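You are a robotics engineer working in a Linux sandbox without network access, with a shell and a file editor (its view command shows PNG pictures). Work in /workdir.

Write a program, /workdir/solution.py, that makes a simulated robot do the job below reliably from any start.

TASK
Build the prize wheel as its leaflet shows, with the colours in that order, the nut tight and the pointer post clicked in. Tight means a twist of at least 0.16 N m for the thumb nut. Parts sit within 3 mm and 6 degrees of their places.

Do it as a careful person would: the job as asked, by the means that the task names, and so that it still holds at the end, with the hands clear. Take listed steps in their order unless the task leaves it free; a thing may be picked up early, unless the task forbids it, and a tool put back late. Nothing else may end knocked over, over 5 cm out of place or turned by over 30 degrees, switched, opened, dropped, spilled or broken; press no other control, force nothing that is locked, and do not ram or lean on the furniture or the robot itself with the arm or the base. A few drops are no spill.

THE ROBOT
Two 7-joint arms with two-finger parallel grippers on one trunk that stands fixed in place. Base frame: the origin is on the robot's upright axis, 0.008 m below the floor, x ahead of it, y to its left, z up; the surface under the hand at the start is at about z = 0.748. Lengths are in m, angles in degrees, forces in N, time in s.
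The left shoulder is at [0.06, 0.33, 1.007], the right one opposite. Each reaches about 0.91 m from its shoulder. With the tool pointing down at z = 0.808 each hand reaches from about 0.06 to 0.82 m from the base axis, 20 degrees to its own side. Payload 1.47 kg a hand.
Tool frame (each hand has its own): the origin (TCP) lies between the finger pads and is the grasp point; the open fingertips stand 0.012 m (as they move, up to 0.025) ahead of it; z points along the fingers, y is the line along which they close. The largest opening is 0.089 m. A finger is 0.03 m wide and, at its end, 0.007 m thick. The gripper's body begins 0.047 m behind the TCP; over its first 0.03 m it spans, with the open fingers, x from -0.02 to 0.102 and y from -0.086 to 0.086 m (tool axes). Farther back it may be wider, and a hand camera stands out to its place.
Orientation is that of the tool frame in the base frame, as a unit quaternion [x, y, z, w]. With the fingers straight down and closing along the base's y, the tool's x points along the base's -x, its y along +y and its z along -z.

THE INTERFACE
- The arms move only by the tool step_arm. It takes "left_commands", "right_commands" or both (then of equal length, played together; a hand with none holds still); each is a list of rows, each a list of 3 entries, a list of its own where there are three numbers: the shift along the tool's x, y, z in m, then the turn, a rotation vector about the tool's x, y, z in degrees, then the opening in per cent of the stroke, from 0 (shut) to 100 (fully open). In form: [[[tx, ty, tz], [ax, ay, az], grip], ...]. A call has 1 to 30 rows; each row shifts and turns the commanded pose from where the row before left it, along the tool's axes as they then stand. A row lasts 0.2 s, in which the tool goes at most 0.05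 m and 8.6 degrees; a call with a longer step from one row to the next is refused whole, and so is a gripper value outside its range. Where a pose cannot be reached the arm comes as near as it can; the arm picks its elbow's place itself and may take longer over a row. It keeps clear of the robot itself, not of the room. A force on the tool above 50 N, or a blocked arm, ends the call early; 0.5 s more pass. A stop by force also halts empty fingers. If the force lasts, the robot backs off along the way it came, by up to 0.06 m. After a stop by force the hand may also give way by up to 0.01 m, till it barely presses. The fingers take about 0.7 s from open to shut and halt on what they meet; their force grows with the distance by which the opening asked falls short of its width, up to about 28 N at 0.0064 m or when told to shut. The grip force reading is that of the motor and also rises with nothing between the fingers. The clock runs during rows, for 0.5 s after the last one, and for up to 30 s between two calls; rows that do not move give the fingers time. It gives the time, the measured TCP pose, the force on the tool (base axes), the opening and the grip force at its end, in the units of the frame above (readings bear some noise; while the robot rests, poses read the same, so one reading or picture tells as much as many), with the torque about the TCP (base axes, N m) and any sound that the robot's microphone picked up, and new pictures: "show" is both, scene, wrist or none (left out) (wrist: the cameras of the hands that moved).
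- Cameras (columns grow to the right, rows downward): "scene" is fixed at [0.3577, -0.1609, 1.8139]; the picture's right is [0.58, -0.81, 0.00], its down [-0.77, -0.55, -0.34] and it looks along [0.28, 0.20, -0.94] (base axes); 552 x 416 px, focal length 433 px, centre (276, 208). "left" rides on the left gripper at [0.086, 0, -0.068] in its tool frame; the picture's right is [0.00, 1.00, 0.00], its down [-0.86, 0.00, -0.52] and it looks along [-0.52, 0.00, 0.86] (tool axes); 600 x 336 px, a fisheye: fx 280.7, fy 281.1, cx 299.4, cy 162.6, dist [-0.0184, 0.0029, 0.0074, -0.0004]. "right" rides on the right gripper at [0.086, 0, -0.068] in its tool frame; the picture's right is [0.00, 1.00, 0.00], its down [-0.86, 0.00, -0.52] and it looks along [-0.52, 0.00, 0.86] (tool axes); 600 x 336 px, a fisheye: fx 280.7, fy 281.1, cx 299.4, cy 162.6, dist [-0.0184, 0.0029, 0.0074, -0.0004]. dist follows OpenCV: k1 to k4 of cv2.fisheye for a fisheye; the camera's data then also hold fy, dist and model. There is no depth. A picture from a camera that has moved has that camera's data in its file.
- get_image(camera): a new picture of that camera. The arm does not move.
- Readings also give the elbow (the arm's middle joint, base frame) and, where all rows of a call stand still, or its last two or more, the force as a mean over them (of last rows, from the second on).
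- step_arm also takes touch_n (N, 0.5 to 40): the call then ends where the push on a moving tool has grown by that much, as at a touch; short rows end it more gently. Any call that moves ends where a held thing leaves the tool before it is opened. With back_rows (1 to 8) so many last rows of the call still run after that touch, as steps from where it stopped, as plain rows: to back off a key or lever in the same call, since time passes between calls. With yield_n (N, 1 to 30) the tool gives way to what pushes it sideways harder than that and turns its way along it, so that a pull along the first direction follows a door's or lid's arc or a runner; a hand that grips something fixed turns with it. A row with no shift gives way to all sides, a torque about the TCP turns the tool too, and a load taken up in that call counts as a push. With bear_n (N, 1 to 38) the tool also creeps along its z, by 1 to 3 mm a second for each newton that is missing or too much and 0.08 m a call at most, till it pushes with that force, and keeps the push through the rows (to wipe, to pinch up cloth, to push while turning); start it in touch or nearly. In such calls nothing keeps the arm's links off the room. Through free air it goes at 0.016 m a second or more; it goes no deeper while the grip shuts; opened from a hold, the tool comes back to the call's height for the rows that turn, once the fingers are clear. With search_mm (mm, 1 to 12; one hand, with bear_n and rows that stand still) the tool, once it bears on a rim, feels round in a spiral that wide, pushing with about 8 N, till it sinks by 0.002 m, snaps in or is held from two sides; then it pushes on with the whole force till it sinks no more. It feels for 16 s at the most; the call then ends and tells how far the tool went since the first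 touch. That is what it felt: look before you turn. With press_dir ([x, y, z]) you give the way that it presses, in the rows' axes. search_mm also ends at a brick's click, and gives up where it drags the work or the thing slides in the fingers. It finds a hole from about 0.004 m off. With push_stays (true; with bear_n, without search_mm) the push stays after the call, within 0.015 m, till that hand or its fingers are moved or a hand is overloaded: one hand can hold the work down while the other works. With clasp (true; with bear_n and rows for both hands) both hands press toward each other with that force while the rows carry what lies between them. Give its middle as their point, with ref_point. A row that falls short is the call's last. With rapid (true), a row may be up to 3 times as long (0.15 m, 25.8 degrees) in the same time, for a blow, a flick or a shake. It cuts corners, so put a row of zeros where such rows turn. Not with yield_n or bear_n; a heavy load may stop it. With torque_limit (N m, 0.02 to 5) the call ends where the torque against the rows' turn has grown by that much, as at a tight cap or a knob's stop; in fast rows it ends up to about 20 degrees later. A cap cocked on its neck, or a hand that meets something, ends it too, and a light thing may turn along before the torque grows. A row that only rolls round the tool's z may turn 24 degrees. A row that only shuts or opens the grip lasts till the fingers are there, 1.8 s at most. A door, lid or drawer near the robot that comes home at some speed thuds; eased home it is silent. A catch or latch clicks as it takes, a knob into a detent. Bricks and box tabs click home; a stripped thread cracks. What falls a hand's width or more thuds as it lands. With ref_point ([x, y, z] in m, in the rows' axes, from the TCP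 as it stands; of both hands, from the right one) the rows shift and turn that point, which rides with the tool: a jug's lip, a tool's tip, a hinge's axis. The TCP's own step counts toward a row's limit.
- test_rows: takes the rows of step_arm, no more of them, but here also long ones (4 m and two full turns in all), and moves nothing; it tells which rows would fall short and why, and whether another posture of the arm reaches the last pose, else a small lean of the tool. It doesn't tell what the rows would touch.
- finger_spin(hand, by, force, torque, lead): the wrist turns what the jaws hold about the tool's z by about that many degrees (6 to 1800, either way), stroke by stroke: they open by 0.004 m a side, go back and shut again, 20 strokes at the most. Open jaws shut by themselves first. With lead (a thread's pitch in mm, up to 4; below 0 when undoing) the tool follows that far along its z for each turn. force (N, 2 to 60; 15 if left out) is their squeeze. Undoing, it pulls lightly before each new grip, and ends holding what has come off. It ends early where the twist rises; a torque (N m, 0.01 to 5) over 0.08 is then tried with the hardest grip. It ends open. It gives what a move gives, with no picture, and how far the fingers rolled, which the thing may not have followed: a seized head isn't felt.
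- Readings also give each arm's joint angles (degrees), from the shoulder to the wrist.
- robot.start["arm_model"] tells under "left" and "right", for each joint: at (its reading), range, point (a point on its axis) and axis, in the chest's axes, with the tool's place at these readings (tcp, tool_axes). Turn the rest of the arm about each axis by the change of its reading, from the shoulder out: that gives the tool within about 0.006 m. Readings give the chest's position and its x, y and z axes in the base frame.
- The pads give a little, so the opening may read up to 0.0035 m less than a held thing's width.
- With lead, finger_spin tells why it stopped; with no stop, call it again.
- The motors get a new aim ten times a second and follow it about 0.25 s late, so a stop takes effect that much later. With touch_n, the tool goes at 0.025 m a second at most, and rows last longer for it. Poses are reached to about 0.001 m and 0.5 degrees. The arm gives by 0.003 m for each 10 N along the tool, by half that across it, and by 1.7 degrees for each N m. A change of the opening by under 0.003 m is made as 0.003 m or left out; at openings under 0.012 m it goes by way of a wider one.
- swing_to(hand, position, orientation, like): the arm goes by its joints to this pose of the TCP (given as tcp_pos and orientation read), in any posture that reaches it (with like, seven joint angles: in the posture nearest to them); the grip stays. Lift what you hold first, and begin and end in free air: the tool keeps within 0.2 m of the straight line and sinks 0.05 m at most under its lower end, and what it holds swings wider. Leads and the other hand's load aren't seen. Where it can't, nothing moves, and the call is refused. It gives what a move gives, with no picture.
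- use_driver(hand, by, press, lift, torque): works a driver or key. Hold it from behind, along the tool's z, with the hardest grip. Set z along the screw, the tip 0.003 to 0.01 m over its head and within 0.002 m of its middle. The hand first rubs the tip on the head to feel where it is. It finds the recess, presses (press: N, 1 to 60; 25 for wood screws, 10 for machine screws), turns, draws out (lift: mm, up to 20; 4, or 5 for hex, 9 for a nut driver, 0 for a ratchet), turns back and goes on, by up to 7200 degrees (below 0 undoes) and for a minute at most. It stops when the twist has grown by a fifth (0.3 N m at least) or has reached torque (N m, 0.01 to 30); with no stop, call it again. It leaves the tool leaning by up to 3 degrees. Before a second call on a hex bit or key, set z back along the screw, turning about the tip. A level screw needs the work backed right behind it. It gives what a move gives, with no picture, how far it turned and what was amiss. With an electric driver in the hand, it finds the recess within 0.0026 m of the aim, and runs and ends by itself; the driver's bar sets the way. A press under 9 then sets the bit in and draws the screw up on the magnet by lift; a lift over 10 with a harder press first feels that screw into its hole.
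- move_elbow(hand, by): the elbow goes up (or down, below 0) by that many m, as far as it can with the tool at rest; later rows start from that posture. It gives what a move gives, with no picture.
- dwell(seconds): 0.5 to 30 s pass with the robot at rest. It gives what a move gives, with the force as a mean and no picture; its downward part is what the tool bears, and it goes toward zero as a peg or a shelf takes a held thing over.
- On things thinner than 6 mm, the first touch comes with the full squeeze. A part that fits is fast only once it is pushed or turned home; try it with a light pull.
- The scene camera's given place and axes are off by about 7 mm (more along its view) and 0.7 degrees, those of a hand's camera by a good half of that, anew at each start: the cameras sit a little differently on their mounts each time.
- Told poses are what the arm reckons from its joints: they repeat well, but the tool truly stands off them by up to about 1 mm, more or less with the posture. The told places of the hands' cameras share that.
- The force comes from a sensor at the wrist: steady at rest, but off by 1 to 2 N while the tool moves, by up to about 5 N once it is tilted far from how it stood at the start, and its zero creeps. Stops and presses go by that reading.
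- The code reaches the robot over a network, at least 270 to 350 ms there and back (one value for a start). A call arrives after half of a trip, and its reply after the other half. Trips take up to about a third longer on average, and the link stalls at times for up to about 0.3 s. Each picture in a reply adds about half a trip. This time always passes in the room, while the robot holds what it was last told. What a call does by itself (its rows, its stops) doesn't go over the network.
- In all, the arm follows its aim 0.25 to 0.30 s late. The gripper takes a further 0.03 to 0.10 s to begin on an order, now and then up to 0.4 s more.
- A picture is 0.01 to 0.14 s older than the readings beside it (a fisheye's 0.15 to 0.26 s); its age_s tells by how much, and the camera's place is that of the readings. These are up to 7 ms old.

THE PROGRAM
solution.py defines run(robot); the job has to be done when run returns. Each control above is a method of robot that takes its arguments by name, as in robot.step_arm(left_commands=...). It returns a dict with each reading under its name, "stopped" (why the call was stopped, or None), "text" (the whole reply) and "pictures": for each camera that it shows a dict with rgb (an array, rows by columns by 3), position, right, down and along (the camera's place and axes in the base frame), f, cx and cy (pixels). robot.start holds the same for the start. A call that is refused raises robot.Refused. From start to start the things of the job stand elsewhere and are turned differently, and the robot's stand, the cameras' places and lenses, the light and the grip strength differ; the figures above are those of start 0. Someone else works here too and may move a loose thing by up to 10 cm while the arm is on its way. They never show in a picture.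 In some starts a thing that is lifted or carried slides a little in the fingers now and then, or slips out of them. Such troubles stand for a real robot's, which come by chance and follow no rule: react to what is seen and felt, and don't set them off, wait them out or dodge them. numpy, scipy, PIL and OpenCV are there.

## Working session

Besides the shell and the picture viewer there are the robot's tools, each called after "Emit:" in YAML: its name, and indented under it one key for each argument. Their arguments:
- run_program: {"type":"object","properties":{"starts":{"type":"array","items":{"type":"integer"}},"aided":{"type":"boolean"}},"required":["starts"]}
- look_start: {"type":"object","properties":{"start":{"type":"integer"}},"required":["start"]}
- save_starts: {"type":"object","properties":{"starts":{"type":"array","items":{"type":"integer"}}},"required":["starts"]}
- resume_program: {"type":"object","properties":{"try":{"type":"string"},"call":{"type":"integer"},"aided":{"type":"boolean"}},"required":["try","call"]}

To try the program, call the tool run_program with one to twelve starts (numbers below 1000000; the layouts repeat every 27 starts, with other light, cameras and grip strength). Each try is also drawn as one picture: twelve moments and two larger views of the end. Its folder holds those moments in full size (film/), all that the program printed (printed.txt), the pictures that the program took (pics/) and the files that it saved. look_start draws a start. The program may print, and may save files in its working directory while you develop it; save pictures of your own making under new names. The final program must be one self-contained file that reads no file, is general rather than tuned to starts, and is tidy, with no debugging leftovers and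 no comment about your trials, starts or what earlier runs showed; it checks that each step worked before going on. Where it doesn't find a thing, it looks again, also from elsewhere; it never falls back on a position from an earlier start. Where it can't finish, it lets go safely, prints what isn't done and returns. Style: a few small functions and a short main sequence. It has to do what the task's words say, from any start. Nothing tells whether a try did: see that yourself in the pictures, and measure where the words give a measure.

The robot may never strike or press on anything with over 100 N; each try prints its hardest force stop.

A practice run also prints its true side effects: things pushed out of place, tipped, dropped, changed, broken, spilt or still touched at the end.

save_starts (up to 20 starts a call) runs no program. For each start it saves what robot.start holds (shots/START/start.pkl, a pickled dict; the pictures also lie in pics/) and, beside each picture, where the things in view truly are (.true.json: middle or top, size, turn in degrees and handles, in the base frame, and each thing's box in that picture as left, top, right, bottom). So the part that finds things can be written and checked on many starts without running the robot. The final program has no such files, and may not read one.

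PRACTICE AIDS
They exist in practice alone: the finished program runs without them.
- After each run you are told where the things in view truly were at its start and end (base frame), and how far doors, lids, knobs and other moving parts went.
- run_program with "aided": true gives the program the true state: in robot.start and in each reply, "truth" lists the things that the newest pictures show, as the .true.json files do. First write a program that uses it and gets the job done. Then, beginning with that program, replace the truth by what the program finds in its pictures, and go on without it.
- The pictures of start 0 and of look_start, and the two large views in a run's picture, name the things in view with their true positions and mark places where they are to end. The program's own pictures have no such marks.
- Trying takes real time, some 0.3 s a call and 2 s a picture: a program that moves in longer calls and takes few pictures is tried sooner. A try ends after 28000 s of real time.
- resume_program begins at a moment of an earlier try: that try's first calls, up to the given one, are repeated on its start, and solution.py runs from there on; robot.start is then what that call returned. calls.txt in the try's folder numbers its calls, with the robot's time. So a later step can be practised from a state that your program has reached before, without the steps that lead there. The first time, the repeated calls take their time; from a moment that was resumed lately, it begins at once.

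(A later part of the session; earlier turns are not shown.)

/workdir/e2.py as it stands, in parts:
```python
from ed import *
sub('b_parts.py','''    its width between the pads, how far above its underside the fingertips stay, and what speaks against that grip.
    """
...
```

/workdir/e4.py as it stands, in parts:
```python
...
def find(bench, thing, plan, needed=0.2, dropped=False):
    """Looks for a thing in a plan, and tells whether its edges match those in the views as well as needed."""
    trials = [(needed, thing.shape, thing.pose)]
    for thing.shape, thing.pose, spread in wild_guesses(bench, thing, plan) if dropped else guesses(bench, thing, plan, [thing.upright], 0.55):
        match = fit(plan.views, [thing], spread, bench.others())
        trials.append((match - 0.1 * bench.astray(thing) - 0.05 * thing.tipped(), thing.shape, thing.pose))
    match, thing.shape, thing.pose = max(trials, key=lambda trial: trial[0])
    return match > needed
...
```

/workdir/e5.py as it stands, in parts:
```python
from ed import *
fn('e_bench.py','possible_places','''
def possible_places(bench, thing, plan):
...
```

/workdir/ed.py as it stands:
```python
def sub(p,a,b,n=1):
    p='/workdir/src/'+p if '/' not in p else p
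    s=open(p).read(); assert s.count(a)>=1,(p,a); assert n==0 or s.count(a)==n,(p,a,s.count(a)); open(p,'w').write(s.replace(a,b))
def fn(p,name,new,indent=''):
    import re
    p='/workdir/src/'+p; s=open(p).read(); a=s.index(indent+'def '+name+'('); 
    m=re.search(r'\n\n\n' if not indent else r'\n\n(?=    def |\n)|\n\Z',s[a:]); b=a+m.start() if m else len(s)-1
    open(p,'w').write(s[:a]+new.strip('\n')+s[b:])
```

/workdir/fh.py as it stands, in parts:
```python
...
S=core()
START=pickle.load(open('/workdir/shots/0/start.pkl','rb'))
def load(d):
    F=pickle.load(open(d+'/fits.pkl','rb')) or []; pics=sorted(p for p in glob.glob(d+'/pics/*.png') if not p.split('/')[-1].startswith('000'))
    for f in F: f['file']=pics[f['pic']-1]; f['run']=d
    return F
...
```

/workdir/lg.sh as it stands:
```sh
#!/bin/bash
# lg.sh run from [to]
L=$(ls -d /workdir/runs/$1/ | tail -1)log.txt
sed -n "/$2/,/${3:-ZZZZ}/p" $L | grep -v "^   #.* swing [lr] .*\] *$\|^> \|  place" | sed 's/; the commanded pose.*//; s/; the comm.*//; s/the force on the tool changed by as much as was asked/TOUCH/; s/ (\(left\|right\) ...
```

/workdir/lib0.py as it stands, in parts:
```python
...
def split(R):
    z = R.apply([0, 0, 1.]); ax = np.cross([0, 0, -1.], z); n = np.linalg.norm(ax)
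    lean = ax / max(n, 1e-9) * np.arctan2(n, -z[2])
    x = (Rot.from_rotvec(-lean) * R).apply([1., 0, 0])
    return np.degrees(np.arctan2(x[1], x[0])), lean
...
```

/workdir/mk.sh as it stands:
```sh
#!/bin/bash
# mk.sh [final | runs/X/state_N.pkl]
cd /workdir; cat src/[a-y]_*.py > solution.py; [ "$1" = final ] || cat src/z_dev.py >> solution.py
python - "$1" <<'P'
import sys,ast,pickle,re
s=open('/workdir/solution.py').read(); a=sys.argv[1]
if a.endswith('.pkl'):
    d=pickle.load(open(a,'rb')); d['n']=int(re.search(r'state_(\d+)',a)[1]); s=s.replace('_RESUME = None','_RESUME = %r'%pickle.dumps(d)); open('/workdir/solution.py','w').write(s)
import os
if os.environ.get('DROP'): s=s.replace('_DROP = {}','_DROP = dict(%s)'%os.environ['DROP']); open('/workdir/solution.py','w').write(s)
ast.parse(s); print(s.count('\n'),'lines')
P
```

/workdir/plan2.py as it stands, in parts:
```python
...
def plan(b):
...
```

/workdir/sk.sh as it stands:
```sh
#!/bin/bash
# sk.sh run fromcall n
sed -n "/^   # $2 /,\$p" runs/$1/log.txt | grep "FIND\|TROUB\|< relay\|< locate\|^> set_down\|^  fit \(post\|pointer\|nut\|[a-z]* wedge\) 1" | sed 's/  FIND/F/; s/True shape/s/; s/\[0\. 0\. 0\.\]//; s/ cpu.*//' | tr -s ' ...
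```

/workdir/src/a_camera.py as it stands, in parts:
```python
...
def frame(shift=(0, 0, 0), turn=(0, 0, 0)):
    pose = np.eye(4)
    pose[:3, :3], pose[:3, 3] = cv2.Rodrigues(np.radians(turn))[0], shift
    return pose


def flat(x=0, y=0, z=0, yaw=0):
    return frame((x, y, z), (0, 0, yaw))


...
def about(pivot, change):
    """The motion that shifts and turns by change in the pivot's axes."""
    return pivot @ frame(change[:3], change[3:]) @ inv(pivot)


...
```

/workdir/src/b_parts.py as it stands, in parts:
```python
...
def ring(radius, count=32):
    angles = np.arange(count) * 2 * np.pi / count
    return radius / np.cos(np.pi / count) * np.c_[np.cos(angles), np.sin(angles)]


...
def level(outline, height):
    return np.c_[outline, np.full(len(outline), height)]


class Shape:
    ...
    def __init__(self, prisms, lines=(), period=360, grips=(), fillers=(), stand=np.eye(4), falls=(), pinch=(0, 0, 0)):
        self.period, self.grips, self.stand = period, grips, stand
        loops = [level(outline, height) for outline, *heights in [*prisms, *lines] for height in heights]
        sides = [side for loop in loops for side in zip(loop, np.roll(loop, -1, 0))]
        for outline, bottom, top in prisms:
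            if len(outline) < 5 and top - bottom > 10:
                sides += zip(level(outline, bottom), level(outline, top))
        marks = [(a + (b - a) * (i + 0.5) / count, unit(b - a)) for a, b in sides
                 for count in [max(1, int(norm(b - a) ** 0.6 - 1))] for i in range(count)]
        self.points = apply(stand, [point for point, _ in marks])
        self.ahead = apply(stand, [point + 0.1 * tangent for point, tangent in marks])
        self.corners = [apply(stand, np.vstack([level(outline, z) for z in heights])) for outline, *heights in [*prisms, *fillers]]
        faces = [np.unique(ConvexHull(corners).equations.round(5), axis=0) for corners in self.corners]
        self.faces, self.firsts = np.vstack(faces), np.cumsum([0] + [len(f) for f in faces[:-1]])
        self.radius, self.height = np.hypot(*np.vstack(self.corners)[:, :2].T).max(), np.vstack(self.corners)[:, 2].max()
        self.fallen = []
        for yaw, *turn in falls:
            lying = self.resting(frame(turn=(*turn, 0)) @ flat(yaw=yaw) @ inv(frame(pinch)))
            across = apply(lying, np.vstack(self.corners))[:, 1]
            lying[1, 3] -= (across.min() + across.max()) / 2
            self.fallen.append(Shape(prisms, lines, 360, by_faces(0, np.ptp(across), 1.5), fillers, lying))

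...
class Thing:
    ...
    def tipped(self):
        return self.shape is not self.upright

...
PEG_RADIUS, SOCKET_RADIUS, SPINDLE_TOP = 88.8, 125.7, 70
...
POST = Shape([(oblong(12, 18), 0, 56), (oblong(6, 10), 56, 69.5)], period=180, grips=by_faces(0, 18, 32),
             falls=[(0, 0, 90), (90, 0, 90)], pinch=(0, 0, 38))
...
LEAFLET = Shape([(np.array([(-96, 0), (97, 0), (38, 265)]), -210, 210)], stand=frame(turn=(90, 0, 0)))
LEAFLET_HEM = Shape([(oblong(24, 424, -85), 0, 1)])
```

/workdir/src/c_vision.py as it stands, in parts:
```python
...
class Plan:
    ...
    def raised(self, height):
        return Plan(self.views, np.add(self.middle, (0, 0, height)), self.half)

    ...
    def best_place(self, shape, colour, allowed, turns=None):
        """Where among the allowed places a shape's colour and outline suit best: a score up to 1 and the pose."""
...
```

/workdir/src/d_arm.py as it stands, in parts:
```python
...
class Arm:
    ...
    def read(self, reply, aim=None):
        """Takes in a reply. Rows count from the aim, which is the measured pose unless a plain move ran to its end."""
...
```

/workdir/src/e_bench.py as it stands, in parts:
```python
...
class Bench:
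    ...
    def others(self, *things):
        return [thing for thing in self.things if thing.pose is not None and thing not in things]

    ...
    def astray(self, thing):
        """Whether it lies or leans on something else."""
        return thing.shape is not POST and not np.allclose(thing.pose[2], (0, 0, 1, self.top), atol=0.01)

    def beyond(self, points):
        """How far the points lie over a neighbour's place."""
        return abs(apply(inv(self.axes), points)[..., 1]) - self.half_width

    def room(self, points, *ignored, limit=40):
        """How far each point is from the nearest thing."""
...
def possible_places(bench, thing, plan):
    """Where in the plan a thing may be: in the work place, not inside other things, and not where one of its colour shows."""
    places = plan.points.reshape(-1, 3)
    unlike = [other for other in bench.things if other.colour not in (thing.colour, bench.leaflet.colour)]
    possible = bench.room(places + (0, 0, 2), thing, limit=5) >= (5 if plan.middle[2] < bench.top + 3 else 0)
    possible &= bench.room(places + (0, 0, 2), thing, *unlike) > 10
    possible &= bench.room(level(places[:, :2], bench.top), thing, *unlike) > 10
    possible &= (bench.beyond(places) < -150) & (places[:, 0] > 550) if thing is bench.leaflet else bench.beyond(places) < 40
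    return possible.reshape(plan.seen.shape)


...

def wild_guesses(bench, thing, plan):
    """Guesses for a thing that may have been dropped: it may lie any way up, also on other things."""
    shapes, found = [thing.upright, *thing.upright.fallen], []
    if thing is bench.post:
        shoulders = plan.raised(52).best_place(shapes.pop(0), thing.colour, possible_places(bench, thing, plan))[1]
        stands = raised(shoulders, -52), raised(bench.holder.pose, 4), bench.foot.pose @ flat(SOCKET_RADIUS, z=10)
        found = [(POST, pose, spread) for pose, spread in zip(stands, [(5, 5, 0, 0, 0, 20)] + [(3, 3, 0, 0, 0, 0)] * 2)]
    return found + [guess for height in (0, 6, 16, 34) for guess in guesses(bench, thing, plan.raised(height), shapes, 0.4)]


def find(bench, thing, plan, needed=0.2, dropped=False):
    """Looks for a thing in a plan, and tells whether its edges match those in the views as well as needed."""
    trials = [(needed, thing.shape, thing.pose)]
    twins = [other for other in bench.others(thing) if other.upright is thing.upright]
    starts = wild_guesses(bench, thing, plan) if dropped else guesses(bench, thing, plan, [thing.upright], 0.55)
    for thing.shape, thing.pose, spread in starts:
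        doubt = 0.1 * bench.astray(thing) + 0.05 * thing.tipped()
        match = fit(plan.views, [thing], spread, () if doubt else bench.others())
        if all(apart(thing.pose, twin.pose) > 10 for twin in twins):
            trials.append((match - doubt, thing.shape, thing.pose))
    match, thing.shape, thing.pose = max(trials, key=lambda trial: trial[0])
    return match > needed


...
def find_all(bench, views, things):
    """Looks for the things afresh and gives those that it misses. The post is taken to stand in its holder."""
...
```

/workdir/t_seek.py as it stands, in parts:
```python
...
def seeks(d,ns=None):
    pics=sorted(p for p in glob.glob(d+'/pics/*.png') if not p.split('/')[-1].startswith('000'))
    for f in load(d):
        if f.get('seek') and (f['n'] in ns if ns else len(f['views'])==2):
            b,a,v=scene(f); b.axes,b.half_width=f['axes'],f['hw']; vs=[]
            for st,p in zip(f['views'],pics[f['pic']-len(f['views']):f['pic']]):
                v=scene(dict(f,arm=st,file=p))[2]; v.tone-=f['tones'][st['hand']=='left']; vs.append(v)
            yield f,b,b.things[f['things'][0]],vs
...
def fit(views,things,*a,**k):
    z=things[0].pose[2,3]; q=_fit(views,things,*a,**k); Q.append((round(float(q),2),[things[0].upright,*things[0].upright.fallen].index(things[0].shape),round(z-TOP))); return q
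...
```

View /workdir/v/a.png

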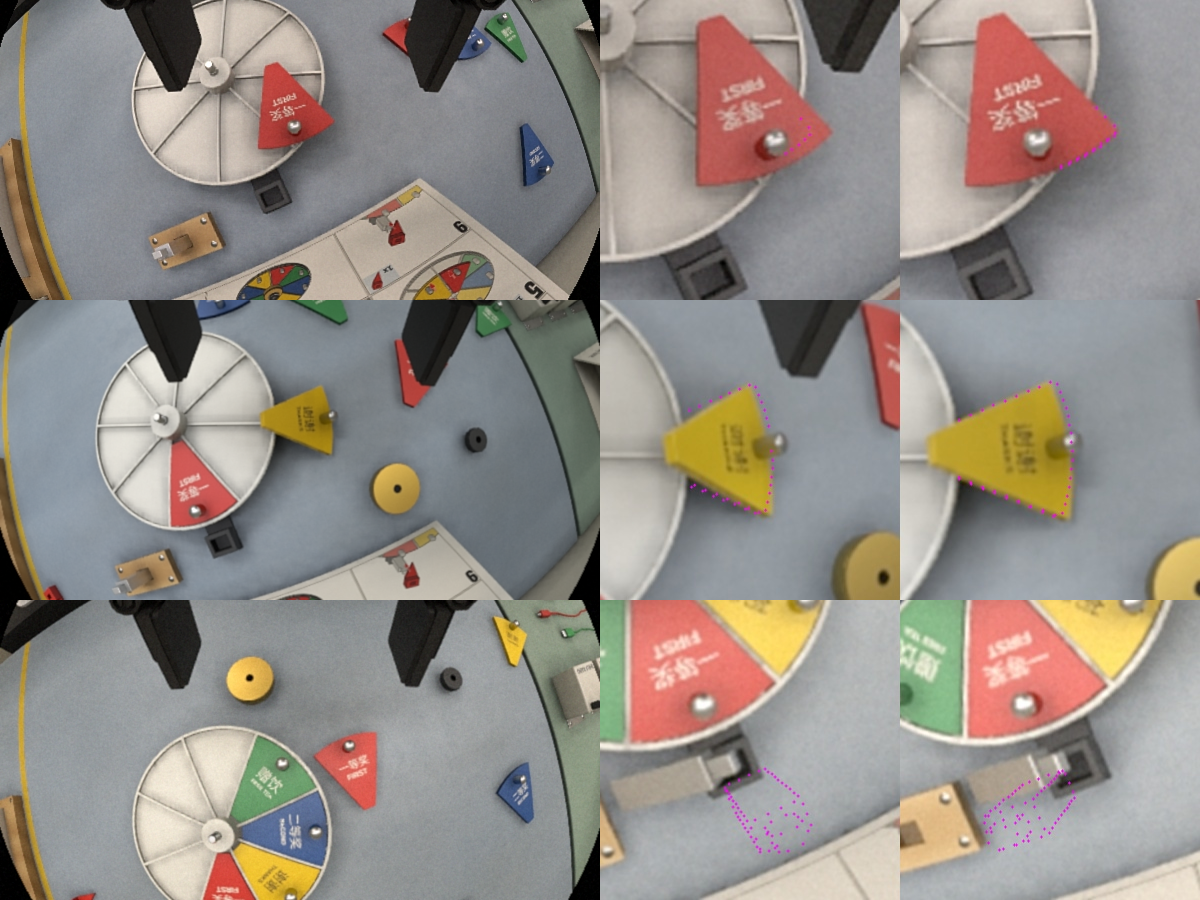

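```bash
cd /workdir && ls runs/026_start3/pics/*.png | wc -l; ls runs/026_start3/pics/*.png | tail -2; python - <<'P'
from ed import *
sub('e_bench.py','''        doubt = 0.1 * bench.astray(thing) + 0.05 * thing.tipped()
        match = fit(plan.views, [thing], spread, () if doubt else bench.others())
''','''        match = fit(plan.views, [thing], spread, () if dropped else bench.others())
''')
sub('e_bench.py','(match - doubt,','(match - 0.1 * bench.astray(thing) - 0.05 * thing.tipped(),')
fn('e_bench.py','guesses','''
def guesses(bench, thing, plan):
    """Where the plan suggests that a thing stands: its shape, its pose and how far off that may be."""
    possible = possible_places(bench, thing, plan)
    if thing is bench.leaflet:
        return [(LEAFLET, plan.best_place(LEAFLET_HEM, thing.colour, possible, range(-24, 25, 2))[1], (10, 25, 0, 0, 0, 3))]
    score, pose = plan.best_place(thing.upright, thing.colour, possible)
    return [(thing.upright, pose, (6, 6, 0, 0, 0, thing.upright.twist))] * (score > 0.55)
''')
fn('e_bench.py','wild_guesses','''
def wild_guesses(bench, thing, plan):
    """The same for a thing that was dropped: it may have any side up, and lie or lean on other things."""
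    shapes = [thing.upright, *thing.upright.fallen]
    if thing is bench.post:
        _, shoulders = plan.raised(52).best_place(shapes.pop(0), thing.colour, possible_places(bench, thing, plan))
        yield POST, raised(shoulders, -52), (5, 5, 0, 0, 0, 20)
        yield POST, raised(bench.holder.pose, 4), (3, 3, 0, 0, 0, 0)
        yield POST, bench.foot.pose @ flat(SOCKET_RADIUS, z=10), (3, 3, 0, 0, 0, 0)
    for height in (0, 6, 16, 34):
        layer = plan.raised(height)
        layer.seen &= possible_places(bench, thing, layer)
        for shape in shapes:
            score, pose = layer.best_place(shape, thing.colour, layer.seen)
            for lean in [(0, 0), *ring(28, 8 * (height == 16))] * (score > 0.4):
                leaning = pose @ about(frame(shape.corners[0].mean(0)), (0, 0, 0, *lean, 0))
                yield shape, leaning, (6, 6, *((5, 12, 12) if height else (0, 0, 0)), shape.twist)
''')
sub('e_bench.py','[(0, 0), *ring(28, 8 * (height == 16))] * (score > 0.4)','[] if score < 0.4 else [(0, 0), *ring(28, 8)] if height == 16 else [(0, 0)]')
sub('e_bench.py','thing.upright.twist))] * (score > 0.55)','thing.upright.twist))] if score > 0.55 else []')
sub('b_parts.py','''self.stand = period, grips, stand
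''','''self.stand = period, grips, stand
        self.twist = {0: 0, 45: 22}.get(period, 6)
''')
sub('e_bench.py','''    possible &= (bench.beyond(places) < -150) & (places[:, 0] > 550) if thing is bench.leaflet else bench.beyond(places) < 40
    return possible.reshape(plan.seen.shape)''','''    aside, ahead = (-150, 550) if thing is bench.leaflet else (40, 255)
    return (possible & (bench.beyond(places) < aside) & (places[:, 0] > ahead)).reshape(plan.seen.shape)''')
sub('./fh.py',"""pics=sorted(p for p in glob.glob(d+'/pics/*.png') if not p.split('/')[-1].startswith('000'))""","pics=allpics(d)")
sub('./fh.py',"def load(d):","""def allpics(d): return sorted((p for p in glob.glob(d+'/pics/*.png') if not p.split('/')[-1].startswith('000')),key=lambda p:int(p.split('/')[-1].split('_')[0]))
def load(d):""")
sub('./t_seek.py',"""pics=sorted(p for p in glob.glob(d+'/pics/*.png') if not p.split('/')[-1].startswith('000'))""","pics=allpics(d)")
P
python t_seek.py 025_start3:92:452:655:594 025_start9:146 026_start20:186 026_start9:245 026_start3:707
```

```text
248
runs/026_start3/pics/996_right.png
runs/026_start3/pics/998_right.png
025_start3 92 bearing 0 z 17 lean 8 yaw 2 ('true', 0, 263.0, [-1, 1, 1]) [(0.82, 0, 17), (0.82, 0, 17), (0.82, 0, 16)] 2
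025_start3 452 blue wedge 0 z 0 lean 0 yaw -156 ('true', 35, 208.0, [-3, -19, -9]) [(0.79, 0, 14), (0.78, 0, 16), (0.78, 0, 16)] 8
025_start3 594 nut 0 z 0 lean 0 yaw 0 ('true', 0, 82.0, [-1, 0, 0]) [(0.81, 2, 34), (0.81, 2, 16), (0.81, 2, 6)] 4
025_start3 655 post 0 z 0 lean 0 yaw 172 ('true', 0, -9.0, [-1, 0, 0]) [(0.56, 0, 0), (0.47, 1, 20), (0.43, 2, 21)] 4
025_start9 146 disc 0 z 9 lean 5 yaw 2 ('true', 5, 227.0, [0, 0, -2]) [(0.8, 0, 34), (0.8, 0, 16), (0.8, 0, 6)] 2
026_start20 186 red wedge 0 z 35 lean 2 yaw -4 ('true', 0, -4.0, [-1, -1, -1]) [(0.85, 0, 34), (0.85, 0, 16), (0.85, 0, 6)] 8
026_start9 245 yellow wedge 0 z 4 lean 33 yaw 75 ('true', 35, 73.0, [4, -2, -10]) [(0.69, 0, 14), (0.68, 0, 14), (0.66, 0, 14)] 8
026_start3 707 post 1 z 14 lean 112 yaw -91 ('true', 58, 270.0, [0, 2, 0]) [(0.54, 1, 12), (0.5, 1, 13), (0.47, 1, 6)] 4
```

```bash
cd /workdir && python - <<'P'
from ed import *
sub('e_bench.py','''    possible &= bench.room(places + (0, 0, 2), thing, *unlike) > 10
    possible &= bench.room(level(places[:, :2], bench.top), thing, *unlike) > 10
''','''    for height in (2, 34):
        possible &= bench.room(level(places[:, :2], bench.top + height), thing, *unlike) > 10
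''')
P
python t_seek.py 025_start3:452; DROP="wedge=1,nut=1,post=1,pointer=2,high=30,skip=1" ./mk.sh
```

```text
025_start3 452 blue wedge 0 z 18 lean 35 yaw -160 ('true', 35, 208.0, [-3, -14, 0]) [(0.58, 0, 18), (0.58, 0, 16), (0.41, 0, 19)] 8
1378 lines
```

Emit:
run_program:
  starts: [3,9,20]
  aided: true

```text
start 3: the program ran to its end; ended at 34 s after 19 calls; force stops 0; side effects: none; picture: runs/027_start3/film.png
truly, at the start (base frame, m): spindle foot middle [0.67, 0.035, 0.77], turned -91.0 degrees; thrust bearing middle [0.766, 0.226, 0.74], turned -169.0 degrees; ribbed disc middle [0.54, -0.216, 0.749], turned -169.0 degrees; red prize wedge middle [0.684, 0.282, 0.748], turned 92.0 degrees; yellow prize wedge middle [0.44, 0.324, 0.748], turned 164.0 degrees; blue prize wedge middle [0.382, 0.107, 0.748], turned -98.0 degrees; green prize wedge middle [0.882, 0.267, 0.748], turned 129.0 degrees; red prize wedge middle [0.638, 0.174, 0.748], turned -93.0 degrees; yellow prize wedge middle [0.525, 0.487, 0.748], turned 57.0 degrees; blue prize wedge middle [0.736, 0.394, 0.748], turned 103.0 degrees; green prize wedge middle [0.525, 0.209, 0.748], turned 76.0 degrees; hub cover middle [0.494, 0.1, 0.744], turned 178.0 degrees; red pointer middle [0.703, -0.228, 0.743], turned -159.0 degrees; thumb nut middle [0.556, 0.332, 0.743], turned -33.0 degrees; pointer post middle [0.773, -0.076, 0.774], turned -91.0 degrees
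truly, at the end (base frame, m): spindle foot middle [0.67, 0.035, 0.77], turned -91.0 degrees; thrust bearing middle [0.766, 0.226, 0.74], turned -169.0 degrees; ribbed disc middle [0.54, -0.216, 0.749], turned -169.0 degrees; red prize wedge middle [0.684, 0.282, 0.748], turned 92.0 degrees; yellow prize wedge middle [0.44, 0.324, 0.748], turned 164.0 degrees; blue prize wedge middle [0.382, 0.107, 0.748], turned -98.0 degrees; green prize wedge middle [0.882, 0.267, 0.748], turned 129.0 degrees; red prize wedge middle [0.638, 0.174, 0.748], turned -93.0 degrees; yellow prize wedge middle [0.525, 0.487, 0.748], turned 57.0 degrees; blue prize wedge middle [0.736, 0.394, 0.748], turned 103.0 degrees; green prize wedge middle [0.525, 0.209, 0.748], turned 76.0 degrees; hub cover middle [0.494, 0.1, 0.744], turned 178.0 degrees; red pointer middle [0.703, -0.228, 0.743], turned -159.0 degrees; thumb nut middle [0.556, 0.332, 0.743], turned -33.0 degrees; pointer post middle [0.773, -0.076, 0.774], turned -91.0 degrees; lane divider middle [0.639, -0.376, 0.767], turned -91.0 degrees
 views[right], bench.things):
                     ~~~~~~~~^^^^^^^^^^^^^^^^^^^^^^^^^^^^^^^^^^^^^^^^^^^^^^^^^
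  File "solution.py", line 778, in find_all
    elif not find(bench, thing, plan):
             ~~~~^^^^^^^^^^^^^^^^^^^^
  File "solution.py", line 1300, in find
    if not kw: return _find(b, thing, plan, *a)
                      ~~~~~^^^^^^^^^^^^^^^^^^^^
  File "solution.py", line 749, in find
    starts = wild_guesses(bench, thing, plan) if dropped else guesses(bench, thing, plan, [thing.upright], 0.55)
                                                              ~~~~~~~^^^^^^^^^^^^^^^^^^^^^^^^^^^^^^^^^^^^^^^^^^^
TypeError: guesses() takes 3 positional arguments but 5 were given

calls 19 cpu 2

start 9: the program ran to its end; ended at 34 s after 19 calls; force stops 0; side effects: none; picture: runs/027_start9/film.png
truly, at the start (base frame, m): spindle foot middle [0.659, -0.02, 0.772], turned -91.0 degrees; thrust bearing middle [0.759, 0.092, 0.742], turned 78.0 degrees; ribbed disc middle [0.461, -0.261, 0.751], turned 141.0 degrees; red prize wedge middle [0.675, 0.249, 0.75], turned 45.0 degrees; yellow prize wedge middle [0.564, 0.291, 0.75], turned -91.0 degrees; blue prize wedge middle [0.468, 0.074, 0.75], turned -96.0 degrees; green prize wedge middle [0.638, 0.42, 0.75], turned 24.0 degrees; red prize wedge middle [0.662, 0.121, 0.75], turned -87.0 degrees; yellow prize wedge middle [0.393, 0.253, 0.75], turned 78.0 degrees; blue prize wedge middle [0.416, 0.394, 0.75], turned 111.0 degrees; green prize wedge middle [0.541, 0.19, 0.75], turned 102.0 degrees; hub cover middle [0.777, 0.162, 0.746], turned 94.0 degrees; red pointer middle [0.777, -0.329, 0.745], turned 108.0 degrees; thumb nut middle [0.775, 0.283, 0.745], turned 161.0 degrees; pointer post middle [0.762, -0.131, 0.776], turned -91.0 degrees; red plug middle [0.473, 0.573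, 0.744], turned 179.0 degrees
truly, at the end (base frame, m): spindle foot middle [0.659, -0.02, 0.772], turned -91.0 degrees; thrust bearing middle [0.759, 0.092, 0.742], turned 78.0 degrees; ribbed disc middle [0.461, -0.261, 0.751], turned 141.0 degrees; red prize wedge middle [0.675, 0.249, 0.75], turned 45.0 degrees; yellow prize wedge middle [0.564, 0.291, 0.75], turned -91.0 degrees; blue prize wedge middle [0.468, 0.074, 0.75], turned -96.0 degrees; green prize wedge middle [0.638, 0.42, 0.75], turned 24.0 degrees; red prize wedge middle [0.662, 0.121, 0.75], turned -87.0 degrees; yellow prize wedge middle [0.393, 0.253, 0.75], turned 78.0 degrees; blue prize wedge middle [0.416, 0.394, 0.75], turned 111.0 degrees; green prize wedge middle [0.541, 0.19, 0.75], turned 102.0 degrees; hub cover middle [0.777, 0.162, 0.746], turned 94.0 degrees; red pointer middle [0.777, -0.329, 0.745], turned 108.0 degrees; thumb nut middle [0.775, 0.283, 0.745], turned 161.0 degrees; pointer post middle [0.762, -0.131, 0.776], turned -91.0 degrees; blue plug middle [0.385, 0.57, 0.743], turned 179.0 degrees
 views[right], bench.things):
                     ~~~~~~~~^^^^^^^^^^^^^^^^^^^^^^^^^^^^^^^^^^^^^^^^^^^^^^^^^
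  File "solution.py", line 778, in find_all
    elif not find(bench, thing, plan):
             ~~~~^^^^^^^^^^^^^^^^^^^^
  File "solution.py", line 1300, in find
    if not kw: return _find(b, thing, plan, *a)
                      ~~~~~^^^^^^^^^^^^^^^^^^^^
  File "solution.py", line 749, in find
    starts = wild_guesses(bench, thing, plan) if dropped else guesses(bench, thing, plan, [thing.upright], 0.55)
                                                              ~~~~~~~^^^^^^^^^^^^^^^^^^^^^^^^^^^^^^^^^^^^^^^^^^^
TypeError: guesses() takes 3 positional arguments but 5 were given

calls 19 cpu 2

start 20: the program ran to its end; ended at 38 s after 19 calls; force stops 0; side effects: none; picture: runs/027_start20/film.png
truly, at the start (base frame, m): spindle foot middle [0.622, 0.056, 0.768], turned -88.0 degrees; thrust bearing middle [0.719, 0.216, 0.738], turned 107.0 degrees; ribbed disc middle [0.538, -0.198, 0.746], turned -16.0 degrees; red prize wedge middle [0.63, 0.286, 0.745], turned 92.0 degrees; yellow prize wedge middle [0.325, 0.311, 0.745], turned -175.0 degrees; blue prize wedge middle [0.821, 0.39, 0.745], turned -91.0 degrees; green prize wedge middle [0.663, 0.452, 0.745], turned 99.0 degrees; red prize wedge middle [0.613, 0.19, 0.745], turned -91.0 degrees; yellow prize wedge middle [0.464, 0.423, 0.745], turned -143.0 degrees; blue prize wedge middle [0.629, 0.366, 0.745], turned -88.0 degrees; green prize wedge middle [0.451, 0.27, 0.745], turned 94.0 degrees; hub cover middle [0.438, 0.162, 0.742], turned 26.0 degrees; red pointer middle [0.81, -0.297, 0.741], turned 12.0 degrees; thumb nut middle [0.458, 0.061, 0.741], turned -93.0 degrees; pointer post middle [0.73, -0.051, 0.771], turned -88.0 degrees
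truly, at the end (base frame, m): spindle foot middle [0.622, 0.056, 0.768], turned -88.0 degrees; thrust bearing middle [0.719, 0.216, 0.738], turned 107.0 degrees; ribbed disc middle [0.538, -0.198, 0.746], turned -16.0 degrees; red prize wedge middle [0.63, 0.286, 0.745], turned 92.0 degrees; yellow prize wedge middle [0.325, 0.311, 0.745], turned -175.0 degrees; blue prize wedge middle [0.821, 0.39, 0.745], turned -91.0 degrees; green prize wedge middle [0.663, 0.452, 0.745], turned 99.0 degrees; red prize wedge middle [0.613, 0.19, 0.745], turned -91.0 degrees; yellow prize wedge middle [0.464, 0.423, 0.745], turned -143.0 degrees; blue prize wedge middle [0.629, 0.366, 0.745], turned -88.0 degrees; green prize wedge middle [0.451, 0.27, 0.745], turned 94.0 degrees; hub cover middle [0.438, 0.162, 0.742], turned 26.0 degrees; red pointer middle [0.81, -0.297, 0.741], turned 12.0 degrees; thumb nut middle [0.458, 0.061, 0.741], turned -93.0 degrees; pointer post middle [0.73, -0.051, 0.771], turned -88.0 degrees; header board middle [0.747, -0.416, 0.814], turned -88.0 degrees
 views[right], bench.things):
                     ~~~~~~~~^^^^^^^^^^^^^^^^^^^^^^^^^^^^^^^^^^^^^^^^^^^^^^^^^
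  File "solution.py", line 778, in find_all
    elif not find(bench, thing, plan):
             ~~~~^^^^^^^^^^^^^^^^^^^^
  File "solution.py", line 1300, in find
    if not kw: return _find(b, thing, plan, *a)
                      ~~~~~^^^^^^^^^^^^^^^^^^^^
  File "solution.py", line 749, in find
    starts = wild_guesses(bench, thing, plan) if dropped else guesses(bench, thing, plan, [thing.upright], 0.55)
                                                              ~~~~~~~^^^^^^^^^^^^^^^^^^^^^^^^^^^^^^^^^^^^^^^^^^^
TypeError: guesses() takes 3 positional arguments but 5 were given

calls 19 cpu 2
```

```bash
cd /workdir && python - <<'P'
from ed import *
sub('e_bench.py','guesses(bench, thing, plan, [thing.upright], 0.55)','guesses(bench, thing, plan)')
P
cat > lint.py <<'P'
import ast,builtins,inspect,glob
src=''.join(open(f).read() for f in sorted(glob.glob('/workdir/src/[a-y]_*.py'))); G={}; exec(src,G); T=ast.parse(src)
for f in ast.walk(T):
    if isinstance(f,ast.Call) and isinstance(f.func,ast.Name) and inspect.isfunction(G.get(f.func.id)) and not any(isinstance(a,ast.Starred) for a in f.args):
        try: inspect.signature(G[f.func.id]).bind(*f.args,**{k.arg:0 for k in f.keywords if k.arg})
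        except TypeError as e: print('CALL',f.lineno,f.func.id,e)
for f in T.body:
    st={n.id for n in ast.walk(f) if isinstance(n,ast.Name) and isinstance(n.ctx,ast.Store)}|{n.arg for n in ast.walk(f) if isinstance(n,ast.arg)}|{n.name for n in ast.walk(f) if isinstance(n,(ast.FunctionDef,ast.ExceptHandler))}
    for n in ast.walk(f):
        if isinstance(n,ast.Name) and n.id not in st and n.id not in G and not hasattr(builtins,n.id): print('UNDEF',n.lineno,n.id)
used={n.id for n in ast.walk(T) if isinstance(n,ast.Name) and isinstance(n.ctx,ast.Load)}|{n.attr for n in ast.walk(T) if isinstance(n,ast.Attribute) and isinstance(n.ctx,ast.Load)}
print('unused',({n.name for n in ast.walk(T) if isinstance(n,ast.FunctionDef)}|set(G)|{n.attr for n in ast.walk(T) if isinstance(n,ast.Attribute)})-used-{'__builtins__','run','__init__','__doc__'})
print('long',[i+1 for i,l in enumerate(src.split('\n')) if len(l)>140])
P
python lint.py; python - <<'P'
from t_seek import *
import t_seek
for f,b,t,vs in seeks('runs/025_start3',[471]):
    t_seek.TOP=b.top; print([t.name for t in S.find_all(b,vs,[b.leaflet,b.cover,b.holder,b.post,b.pointer,b.nut])])
P
DROP="wedge=1,nut=1,post=1,pointer=2,high=30,skip=1" ./mk.sh
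```

```text
unused set()
long [470, 840]
[]
1378 lines
```

Emit:
run_program:
  starts: [3,9,20]
  aided: true

```text
start 3: the program ran to its end; ended at 2731 s after 1150 calls; force stops 0; side effects: none; picture: runs/028_start3/film.png
truly, at the start (base frame, m): spindle foot middle [0.67, 0.035, 0.77], turned -91.0 degrees; thrust bearing middle [0.766, 0.226, 0.74], turned -169.0 degrees; ribbed disc middle [0.54, -0.216, 0.749], turned -169.0 degrees; red prize wedge middle [0.684, 0.282, 0.748], turned 92.0 degrees; yellow prize wedge middle [0.44, 0.324, 0.748], turned 164.0 degrees; blue prize wedge middle [0.382, 0.107, 0.748], turned -98.0 degrees; green prize wedge middle [0.882, 0.267, 0.748], turned 129.0 degrees; red prize wedge middle [0.638, 0.174, 0.748], turned -93.0 degrees; yellow prize wedge middle [0.525, 0.487, 0.748], turned 57.0 degrees; blue prize wedge middle [0.736, 0.394, 0.748], turned 103.0 degrees; green prize wedge middle [0.525, 0.209, 0.748], turned 76.0 degrees; hub cover middle [0.494, 0.1, 0.744], turned 178.0 degrees; red pointer middle [0.703, -0.228, 0.743], turned -159.0 degrees; thumb nut middle [0.556, 0.332, 0.743], turned -33.0 degrees; pointer post middle [0.773, -0.076, 0.774], turned -91.0 degrees
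truly, at the end (base frame, m): spindle foot middle [0.67, 0.035, 0.77], turned -91.0 degrees; ribbed disc middle [0.639, 0.036, 0.775], turned 180.0 degrees; red prize wedge middle [0.578, 0.036, 0.779], turned 90.0 degrees; yellow prize wedge middle [0.508, 0.213, 0.744], turned 69.0 degrees; blue prize wedge middle [0.639, 0.096, 0.779], turned 0.0 degrees; green prize wedge middle [0.882, 0.267, 0.748], turned 129.0 degrees; red prize wedge middle [0.7, 0.036, 0.779], turned -90.0 degrees; yellow prize wedge middle [0.525, 0.487, 0.748], turned 57.0 degrees; blue prize wedge middle [0.639, -0.024, 0.779], turned 180.0 degrees; green prize wedge middle [0.486, 0.22, 0.748], turned 75.0 degrees; hub cover middle [0.639, 0.036, 0.783], turned 179.0 degrees; red pointer middle [0.44, -0.011, 0.743], turned -91.0 degrees; thumb nut middle [0.639, 0.036, 0.802], turned 177.0 degrees; pointer post middle [0.715, -0.051, 0.744], turned -141.0 degrees; blue plug middle [0.396, 0.625, 0.741], turned 179.0 degrees; red plug middle [0.484, 0.629, 0.742], turned 179.0 degrees
# 134 Mishap: the red wedge slipped out
# 177 Mishap: the yellow wedge slipped out
# 192 Mishap: the fingers missed the yellow wedge
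# 207 Mishap: the fingers missed the yellow wedge
# 222 Mishap: the fingers missed the yellow wedge
# 237 Mishap: the fingers missed the yellow wedge
# 252 Mishap: the fingers missed the yellow wedge
# 267 Mishap: the fingers missed the yellow wedge
# 267 SKIP yellow wedge
# 283 Mishap: the blue wedge slipped out
SKIP green wedge
# 371 Mishap: the red wedge slipped out
# 404 Mishap: the fingers missed the yellow wedge
# 418 Mishap: the fingers missed the yellow wedge
# 432 Mishap: the fingers missed the yellow wedge
# 446 Mishap: the fingers missed the yellow wedge
# 461 Mishap: the fingers missed the yellow wedge
# 476 Mishap: the fingers missed the yellow wedge
# 492 Mishap: the fingers missed the yellow wedge
# 492 SKIP yellow wedge
# 509 Mishap: the blue wedge slipped out
SKIP green wedge
# 686 Mishap: the nut slipped out
# 760 Mishap: the post slipped out
# 801 Mishap: the hand met something above the post
# 824 Mishap: the hand met something above the post
# 847 Mishap: the hand met something above the post
# 871 Mishap: the hand met something above the post
# 895 Mishap: the hand met something above the post
# 918 Mishap: the hand met something above the post
# 918 SKIP post
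# 936 Mishap: the pointer slipped out
# 958 Mishap: the hand met something above the pointer
# 986 ['heard: thud']
# 991 Mishap: the pointer slipped out
Mishap: the pointer does not go on
Mishap: the pointer does not go on
Mishap: the pointer does not go on
Mishap: the pointer does not go on
# 1135 SKIP pointer
Not done: the colours are not as in the leaflet. Still loose: yellow wedge, green wedge, yellow wedge, green wedge, post, pointer.
calls 1150 cpu 502

start 9: the program ran to its end; ended at 2229 s after 998 calls; force stops 1, the hardest at 50 N; side effects: none; picture: runs/028_start9/film.png
truly, at the start (base frame, m): spindle foot middle [0.659, -0.02, 0.772], turned -91.0 degrees; thrust bearing middle [0.759, 0.092, 0.742], turned 78.0 degrees; ribbed disc middle [0.461, -0.261, 0.751], turned 141.0 degrees; red prize wedge middle [0.675, 0.249, 0.75], turned 45.0 degrees; yellow prize wedge middle [0.564, 0.291, 0.75], turned -91.0 degrees; blue prize wedge middle [0.468, 0.074, 0.75], turned -96.0 degrees; green prize wedge middle [0.638, 0.42, 0.75], turned 24.0 degrees; red prize wedge middle [0.662, 0.121, 0.75], turned -87.0 degrees; yellow prize wedge middle [0.393, 0.253, 0.75], turned 78.0 degrees; blue prize wedge middle [0.416, 0.394, 0.75], turned 111.0 degrees; green prize wedge middle [0.541, 0.19, 0.75], turned 102.0 degrees; hub cover middle [0.777, 0.162, 0.746], turned 94.0 degrees; red pointer middle [0.777, -0.329, 0.745], turned 108.0 degrees; thumb nut middle [0.775, 0.283, 0.745], turned 161.0 degrees; pointer post middle [0.762, -0.131, 0.776], turned -91.0 degrees; red plug middle [0.473, 0.573, 0.744], turned 179.0 degrees
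truly, at the end (base frame, m): spindle foot middle [0.659, -0.02, 0.772], turned -91.0 degrees; ribbed disc middle [0.628, -0.02, 0.777], turned 131.0 degrees; red prize wedge middle [0.567, -0.015, 0.781], turned 86.0 degrees; yellow prize wedge middle [0.675, 0.02, 0.781], turned -50.0 degrees; blue prize wedge middle [0.633, 0.041, 0.781], turned -4.0 degrees; green prize wedge middle [0.485, -0.134, 0.744], turned 169.0 degrees; red prize wedge middle [0.689, -0.024, 0.781], turned -94.0 degrees; yellow prize wedge middle [0.582, -0.061, 0.781], turned 131.0 degrees; blue prize wedge middle [0.624, -0.081, 0.781], turned 176.0 degrees; green prize wedge middle [0.588, 0.026, 0.781], turned 41.0 degrees; hub cover middle [0.628, -0.02, 0.785], turned 88.0 degrees; red pointer middle [0.736, -0.021, 0.809], turned -90.0 degrees; thumb nut middle [0.473, -0.002, 0.745], turned -152.0 degrees; pointer post middle [0.756, -0.021, 0.78], turned -90.0 degrees; blue plug middle [0.385, 0.57, 0.743], turned 179.0 degrees; red plug middle [0.473, 0.573, 0.744], turned 179.0 degrees
# 128 Mishap: the red wedge slipped out
# 178 Mishap: the yellow wedge slipped out
# 226 Mishap: the blue wedge slipped out
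# 276 Mishap: the green wedge slipped out
# 338 Mishap: the red wedge slipped out
# 397 Mishap: the yellow wedge slipped out
# 446 Mishap: the blue wedge slipped out
# 515 Mishap: the green wedge slipped out
# 533 Mishap: the fingers missed the green wedge
# 552 Mishap: the fingers missed the green wedge
# 567 Mishap: the fingers missed the green wedge
# 581 Mishap: the fingers missed the green wedge
# 595 Mishap: the fingers missed the green wedge
# 609 Mishap: the fingers missed the green wedge
# 609 SKIP green wedge
# 648 Mishap: the nut slipped out
# 757 Mishap: the right arm was held up
SKIP nut
# 823 Mishap: the post slipped out
# 910 Mishap: the pointer slipped out
# 935 Mishap: the pointer slipped out
Not done: the colours are not as in the leaflet. Still loose: green wedge, nut.
calls 998 cpu 306

start 20: the program ran to its end; ended at 2241 s after 929 calls; force stops 0; side effects: none; picture: runs/028_start20/film.png
truly, at the start (base frame, m): spindle foot middle [0.622, 0.056, 0.768], turned -88.0 degrees; thrust bearing middle [0.719, 0.216, 0.738], turned 107.0 degrees; ribbed disc middle [0.538, -0.198, 0.746], turned -16.0 degrees; red prize wedge middle [0.63, 0.286, 0.745], turned 92.0 degrees; yellow prize wedge middle [0.325, 0.311, 0.745], turned -175.0 degrees; blue prize wedge middle [0.821, 0.39, 0.745], turned -91.0 degrees; green prize wedge middle [0.663, 0.452, 0.745], turned 99.0 degrees; red prize wedge middle [0.613, 0.19, 0.745], turned -91.0 degrees; yellow prize wedge middle [0.464, 0.423, 0.745], turned -143.0 degrees; blue prize wedge middle [0.629, 0.366, 0.745], turned -88.0 degrees; green prize wedge middle [0.451, 0.27, 0.745], turned 94.0 degrees; hub cover middle [0.438, 0.162, 0.742], turned 26.0 degrees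; red pointer middle [0.81, -0.297, 0.741], turned 12.0 degrees; thumb nut middle [0.458, 0.061, 0.741], turned -93.0 degrees; pointer post middle [0.73, -0.051, 0.771], turned -88.0 degrees
truly, at the end (base frame, m): spindle foot middle [0.622, 0.056, 0.768], turned -88.0 degrees; ribbed disc middle [0.591, 0.055, 0.772], turned 13.0 degrees; red prize wedge middle [0.532, 0.042, 0.776], turned 102.0 degrees; yellow prize wedge middle [0.624, 0.106, 0.776], turned -33.0 degrees; blue prize wedge middle [0.604, -0.005, 0.776], turned -168.0 degrees; green prize wedge middle [0.703, 0.231, 0.739], turned 41.0 degrees; red prize wedge middle [0.649, 0.068, 0.777], turned -77.0 degrees; yellow prize wedge middle [0.558, 0.003, 0.776], turned 147.0 degrees; blue prize wedge middle [0.578, 0.115, 0.776], turned 12.0 degrees; green prize wedge middle [0.54, 0.087, 0.776], turned 57.0 degrees; hub cover middle [0.591, 0.055, 0.781], turned 38.0 degrees; red pointer middle [0.422, -0.05, 0.741], turned -88.0 degrees; thumb nut middle [0.591, 0.055, 0.799], turned 168.0 degrees; pointer post middle [0.709, 0.01, 0.739], turned 134.0 degrees; blue plug middle [0.325, 0.635, 0.739], turned -178.0 degrees; red plug middle [0.413, 0.642, 0.739], turned -178.0 degrees
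# 136 Mishap: the red wedge slipped out
# 192 Mishap: the yellow wedge slipped out
# 238 Mishap: the blue wedge slipped out
# 280 Mishap: the green wedge slipped out
# 321 Mishap: the red wedge slipped out
# 361 Mishap: the yellow wedge slipped out
# 404 Mishap: the blue wedge slipped out
# 447 Mishap: the green wedge slipped out
# 454 Mishap: the left arm has no clear way
# 465 Mishap: the fingers missed the green wedge
# 482 Mishap: the fingers missed the green wedge
# 499 Mishap: the fingers missed the green wedge
# 510 Mishap: the left arm has no clear way
# 517 Mishap: the left arm has no clear way
# 517 SKIP green wedge
# 550 Mishap: the nut slipped out
# 601 Mishap: the post slipped out
# 617 Mishap: the hand met something above the post
# 640 Mishap: the hand met something above the post
# 663 Mishap: the hand met something above the post
# 682 Mishap: the hand met something above the post
# 701 Mishap: the hand met something above the post
# 720 Mishap: the hand met something above the post
# 720 SKIP post
# 738 ['heard: thud']
# 743 Mishap: the pointer slipped out
# 774 Mishap: the pointer slipped out
Mishap: the pointer does not go on
Mishap: the pointer does not go on
Mishap: the pointer does not go on
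Mishap: the pointer does not go on
Mishap: the pointer does not go on
# 912 SKIP pointer
Not done: the colours are not as in the leaflet. Still loose: green wedge, post, pointer.
calls 929 cpu 322
```

```bash
cd /workdir; ./sk.sh 028_start3 177 6; W=150 ./lg.sh 028_start3 "# 188 " "TROUB" | grep "^#"; echo; ./sk.sh 028_start20 601 6; W=150 ./lg.sh 028_start20 "# 615 " "TROUB" | grep "^#"; ./sk.sh 028_start3 760 14 | grep "^F\|relay"; ./sk.sh 028_start9 648 14 | grep "^F\|relay"; python - <<'P'
import cv2,glob,numpy as np
from fh import *
ims=[]
for d,n in (('runs/028_start3',177),('runs/028_start9',515),('runs/028_start20',601),('runs/028_start3',760),('runs/028_start9',648),('runs/028_start20',447)):
    f=[f for f in load(d) if f.get('seek') and f['n']>n][0]; print(f['n'],end=' '); ims.append(cv2.imread(f"{d}/seek_{f['n']:03d}.jpg"))
cv2.imwrite('v/a.png',np.vstack([np.hstack(ims[i:i+2]) for i in (0,2,4)]))
P
```

```text
! TROUBLE bring disc the yellow wedge slipped out
F yellow wedge s 0 [566.3 188.1 18.1] -27 lean 9 err [ 47.9 -25. 28.6] -179.5 tilt 171 [(0.7, 0, 18), (0.7, 0, 16), (0.69, 0, 34), (0.69, 0, 19)]
< relay_grasp yellow wedge 2.3 ('left', 270, 0)
fit yellow wedge 1 0.74
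< locate yellow wedge True
! TROUBLE take_hold yellow wedge the fingers missed the yellow wedge
# 189 429.5 l 2 show: wrist [558.8 192.2 871.3] F [-0.6, 0.0, -0.4] Tz 0.02 w 61.9 
# 190 432.4 l 9 touch_n: 6 [563.7 190.6 826.7] F [-0.5, 0.0, -0.3] Tz 0.02 w 34.0 
# 191 435.2 l 10 touch_n: 5 [563.9 190.6 786.1] F [-0.5, 0.1, -0.3] Tz 0.02 w 34.0 
# 192 436.7 l 1 [563.8 190.5 786.1] F [-0.4, 0.0, -0.3] Tz 0.02 w 0.0 

! TROUBLE bring foot the post slipped out
F post s 1 [706.1 8.2 0. ] -136 lean 0 err [-2.9 -1.8 0.3] -0.3 tilt 90 [(0.77, 1, 6), (0.76, 1, 16), (0.75, 1, 13), (0.74, 1, 0)]
< relay_grasp post 69.0 ('right', 180, 40)
fit post 1 0.9 [
< locate post True
! TROUBLE take_hold post the hand met something above the post
# 615 1531.4 r 2 show: wrist [689.7 -7.7 842.7] F [-0.3, -1.0, 0.0] Tz 0.05 w 68.1 
# 616 1534.7 r 11 touch_n: 6 [701.8 4.3 795.5] F [-1.6, -1.5, 4.6] Tz 0.1 w 40.0 
# 617 1536.1 r 7 touch_n: 5 [701.5 4.3 795.6] F [0.1, -1.0, 1.5] Tz 0.06 w 40.0 [row 3: TOUCH
F post False shape 0 [765.7 34.6 74.9] -1 lean 0 err [48.7 88.6 75.4] 44.3 tilt 90 [(0.51, 1, 17), (0.46, 1, 17), (0.46, 1, 13), (0.43, 2, 21)]
F post s 2 [714. -55.8 0. ] -133 lean 0 err [-3. -1.8 0.5] -88.3 tilt 90 [(0.62, 2, 6), (0.59, 2, 0), (0.56, 1, 6), (0.47, 1, 0)]
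< relay_grasp post 78.8 ('right', 180, 0)
F post s 2 [715.1 -56.7 0.2] -134 lean 6 err [-1.9 -2.7 0.7] -88.6 tilt 90 [(0.71, 2, 6), (0.6, 2, 0), (0.45, 1, 0), (0.4, 1, 34)]
< relay_grasp post 69.8 ('right', 180, 20)
F post s 2 [715.1 -56.6 0.1] -134 lean 5 err [-1.9 -2.6 0.6] -88.7 tilt 90 [(0.72, 2, 16), (0.71, 2, 6), (0.69, 2, 17), (0.69, 2, 14)]
< relay_grasp post 83.5 ('right', 180, 20)
F nut s 2 [790. 300. 0.] 42 lean 0 err [0. 1. 0.5] 175.0 tilt 180 [(0.8, 2, 17), (0.78, 2, 17), (0.78, 2, 6), (0.77, 2, 16)]
< relay_grasp nut 12.3 ('left', 0, 10)
F nut s 2 [480.7 -0.8 0. ] 42 lean 0 err [-0.3 0.2 0.5] 6.9 tilt 180 [(0.76, 2, 17), (0.76, 2, 17), (0.75, 2, 17), (0.75, 2, 17)]
< relay_grasp nut 7.0 ('left', 180, 0)
F nut s 2 [480.8 -0.9 0. ] 54 lean 0 err [-0.2 0.1 0.5] -89.1 tilt 180 [(0.76, 2, 17), (0.75, 2, 17), (0.75, 2, 17), (0.75, 2, 16)]
< relay_grasp nut 40.9 ('right', 0, -30)
186 528 608 774 667 454 
```

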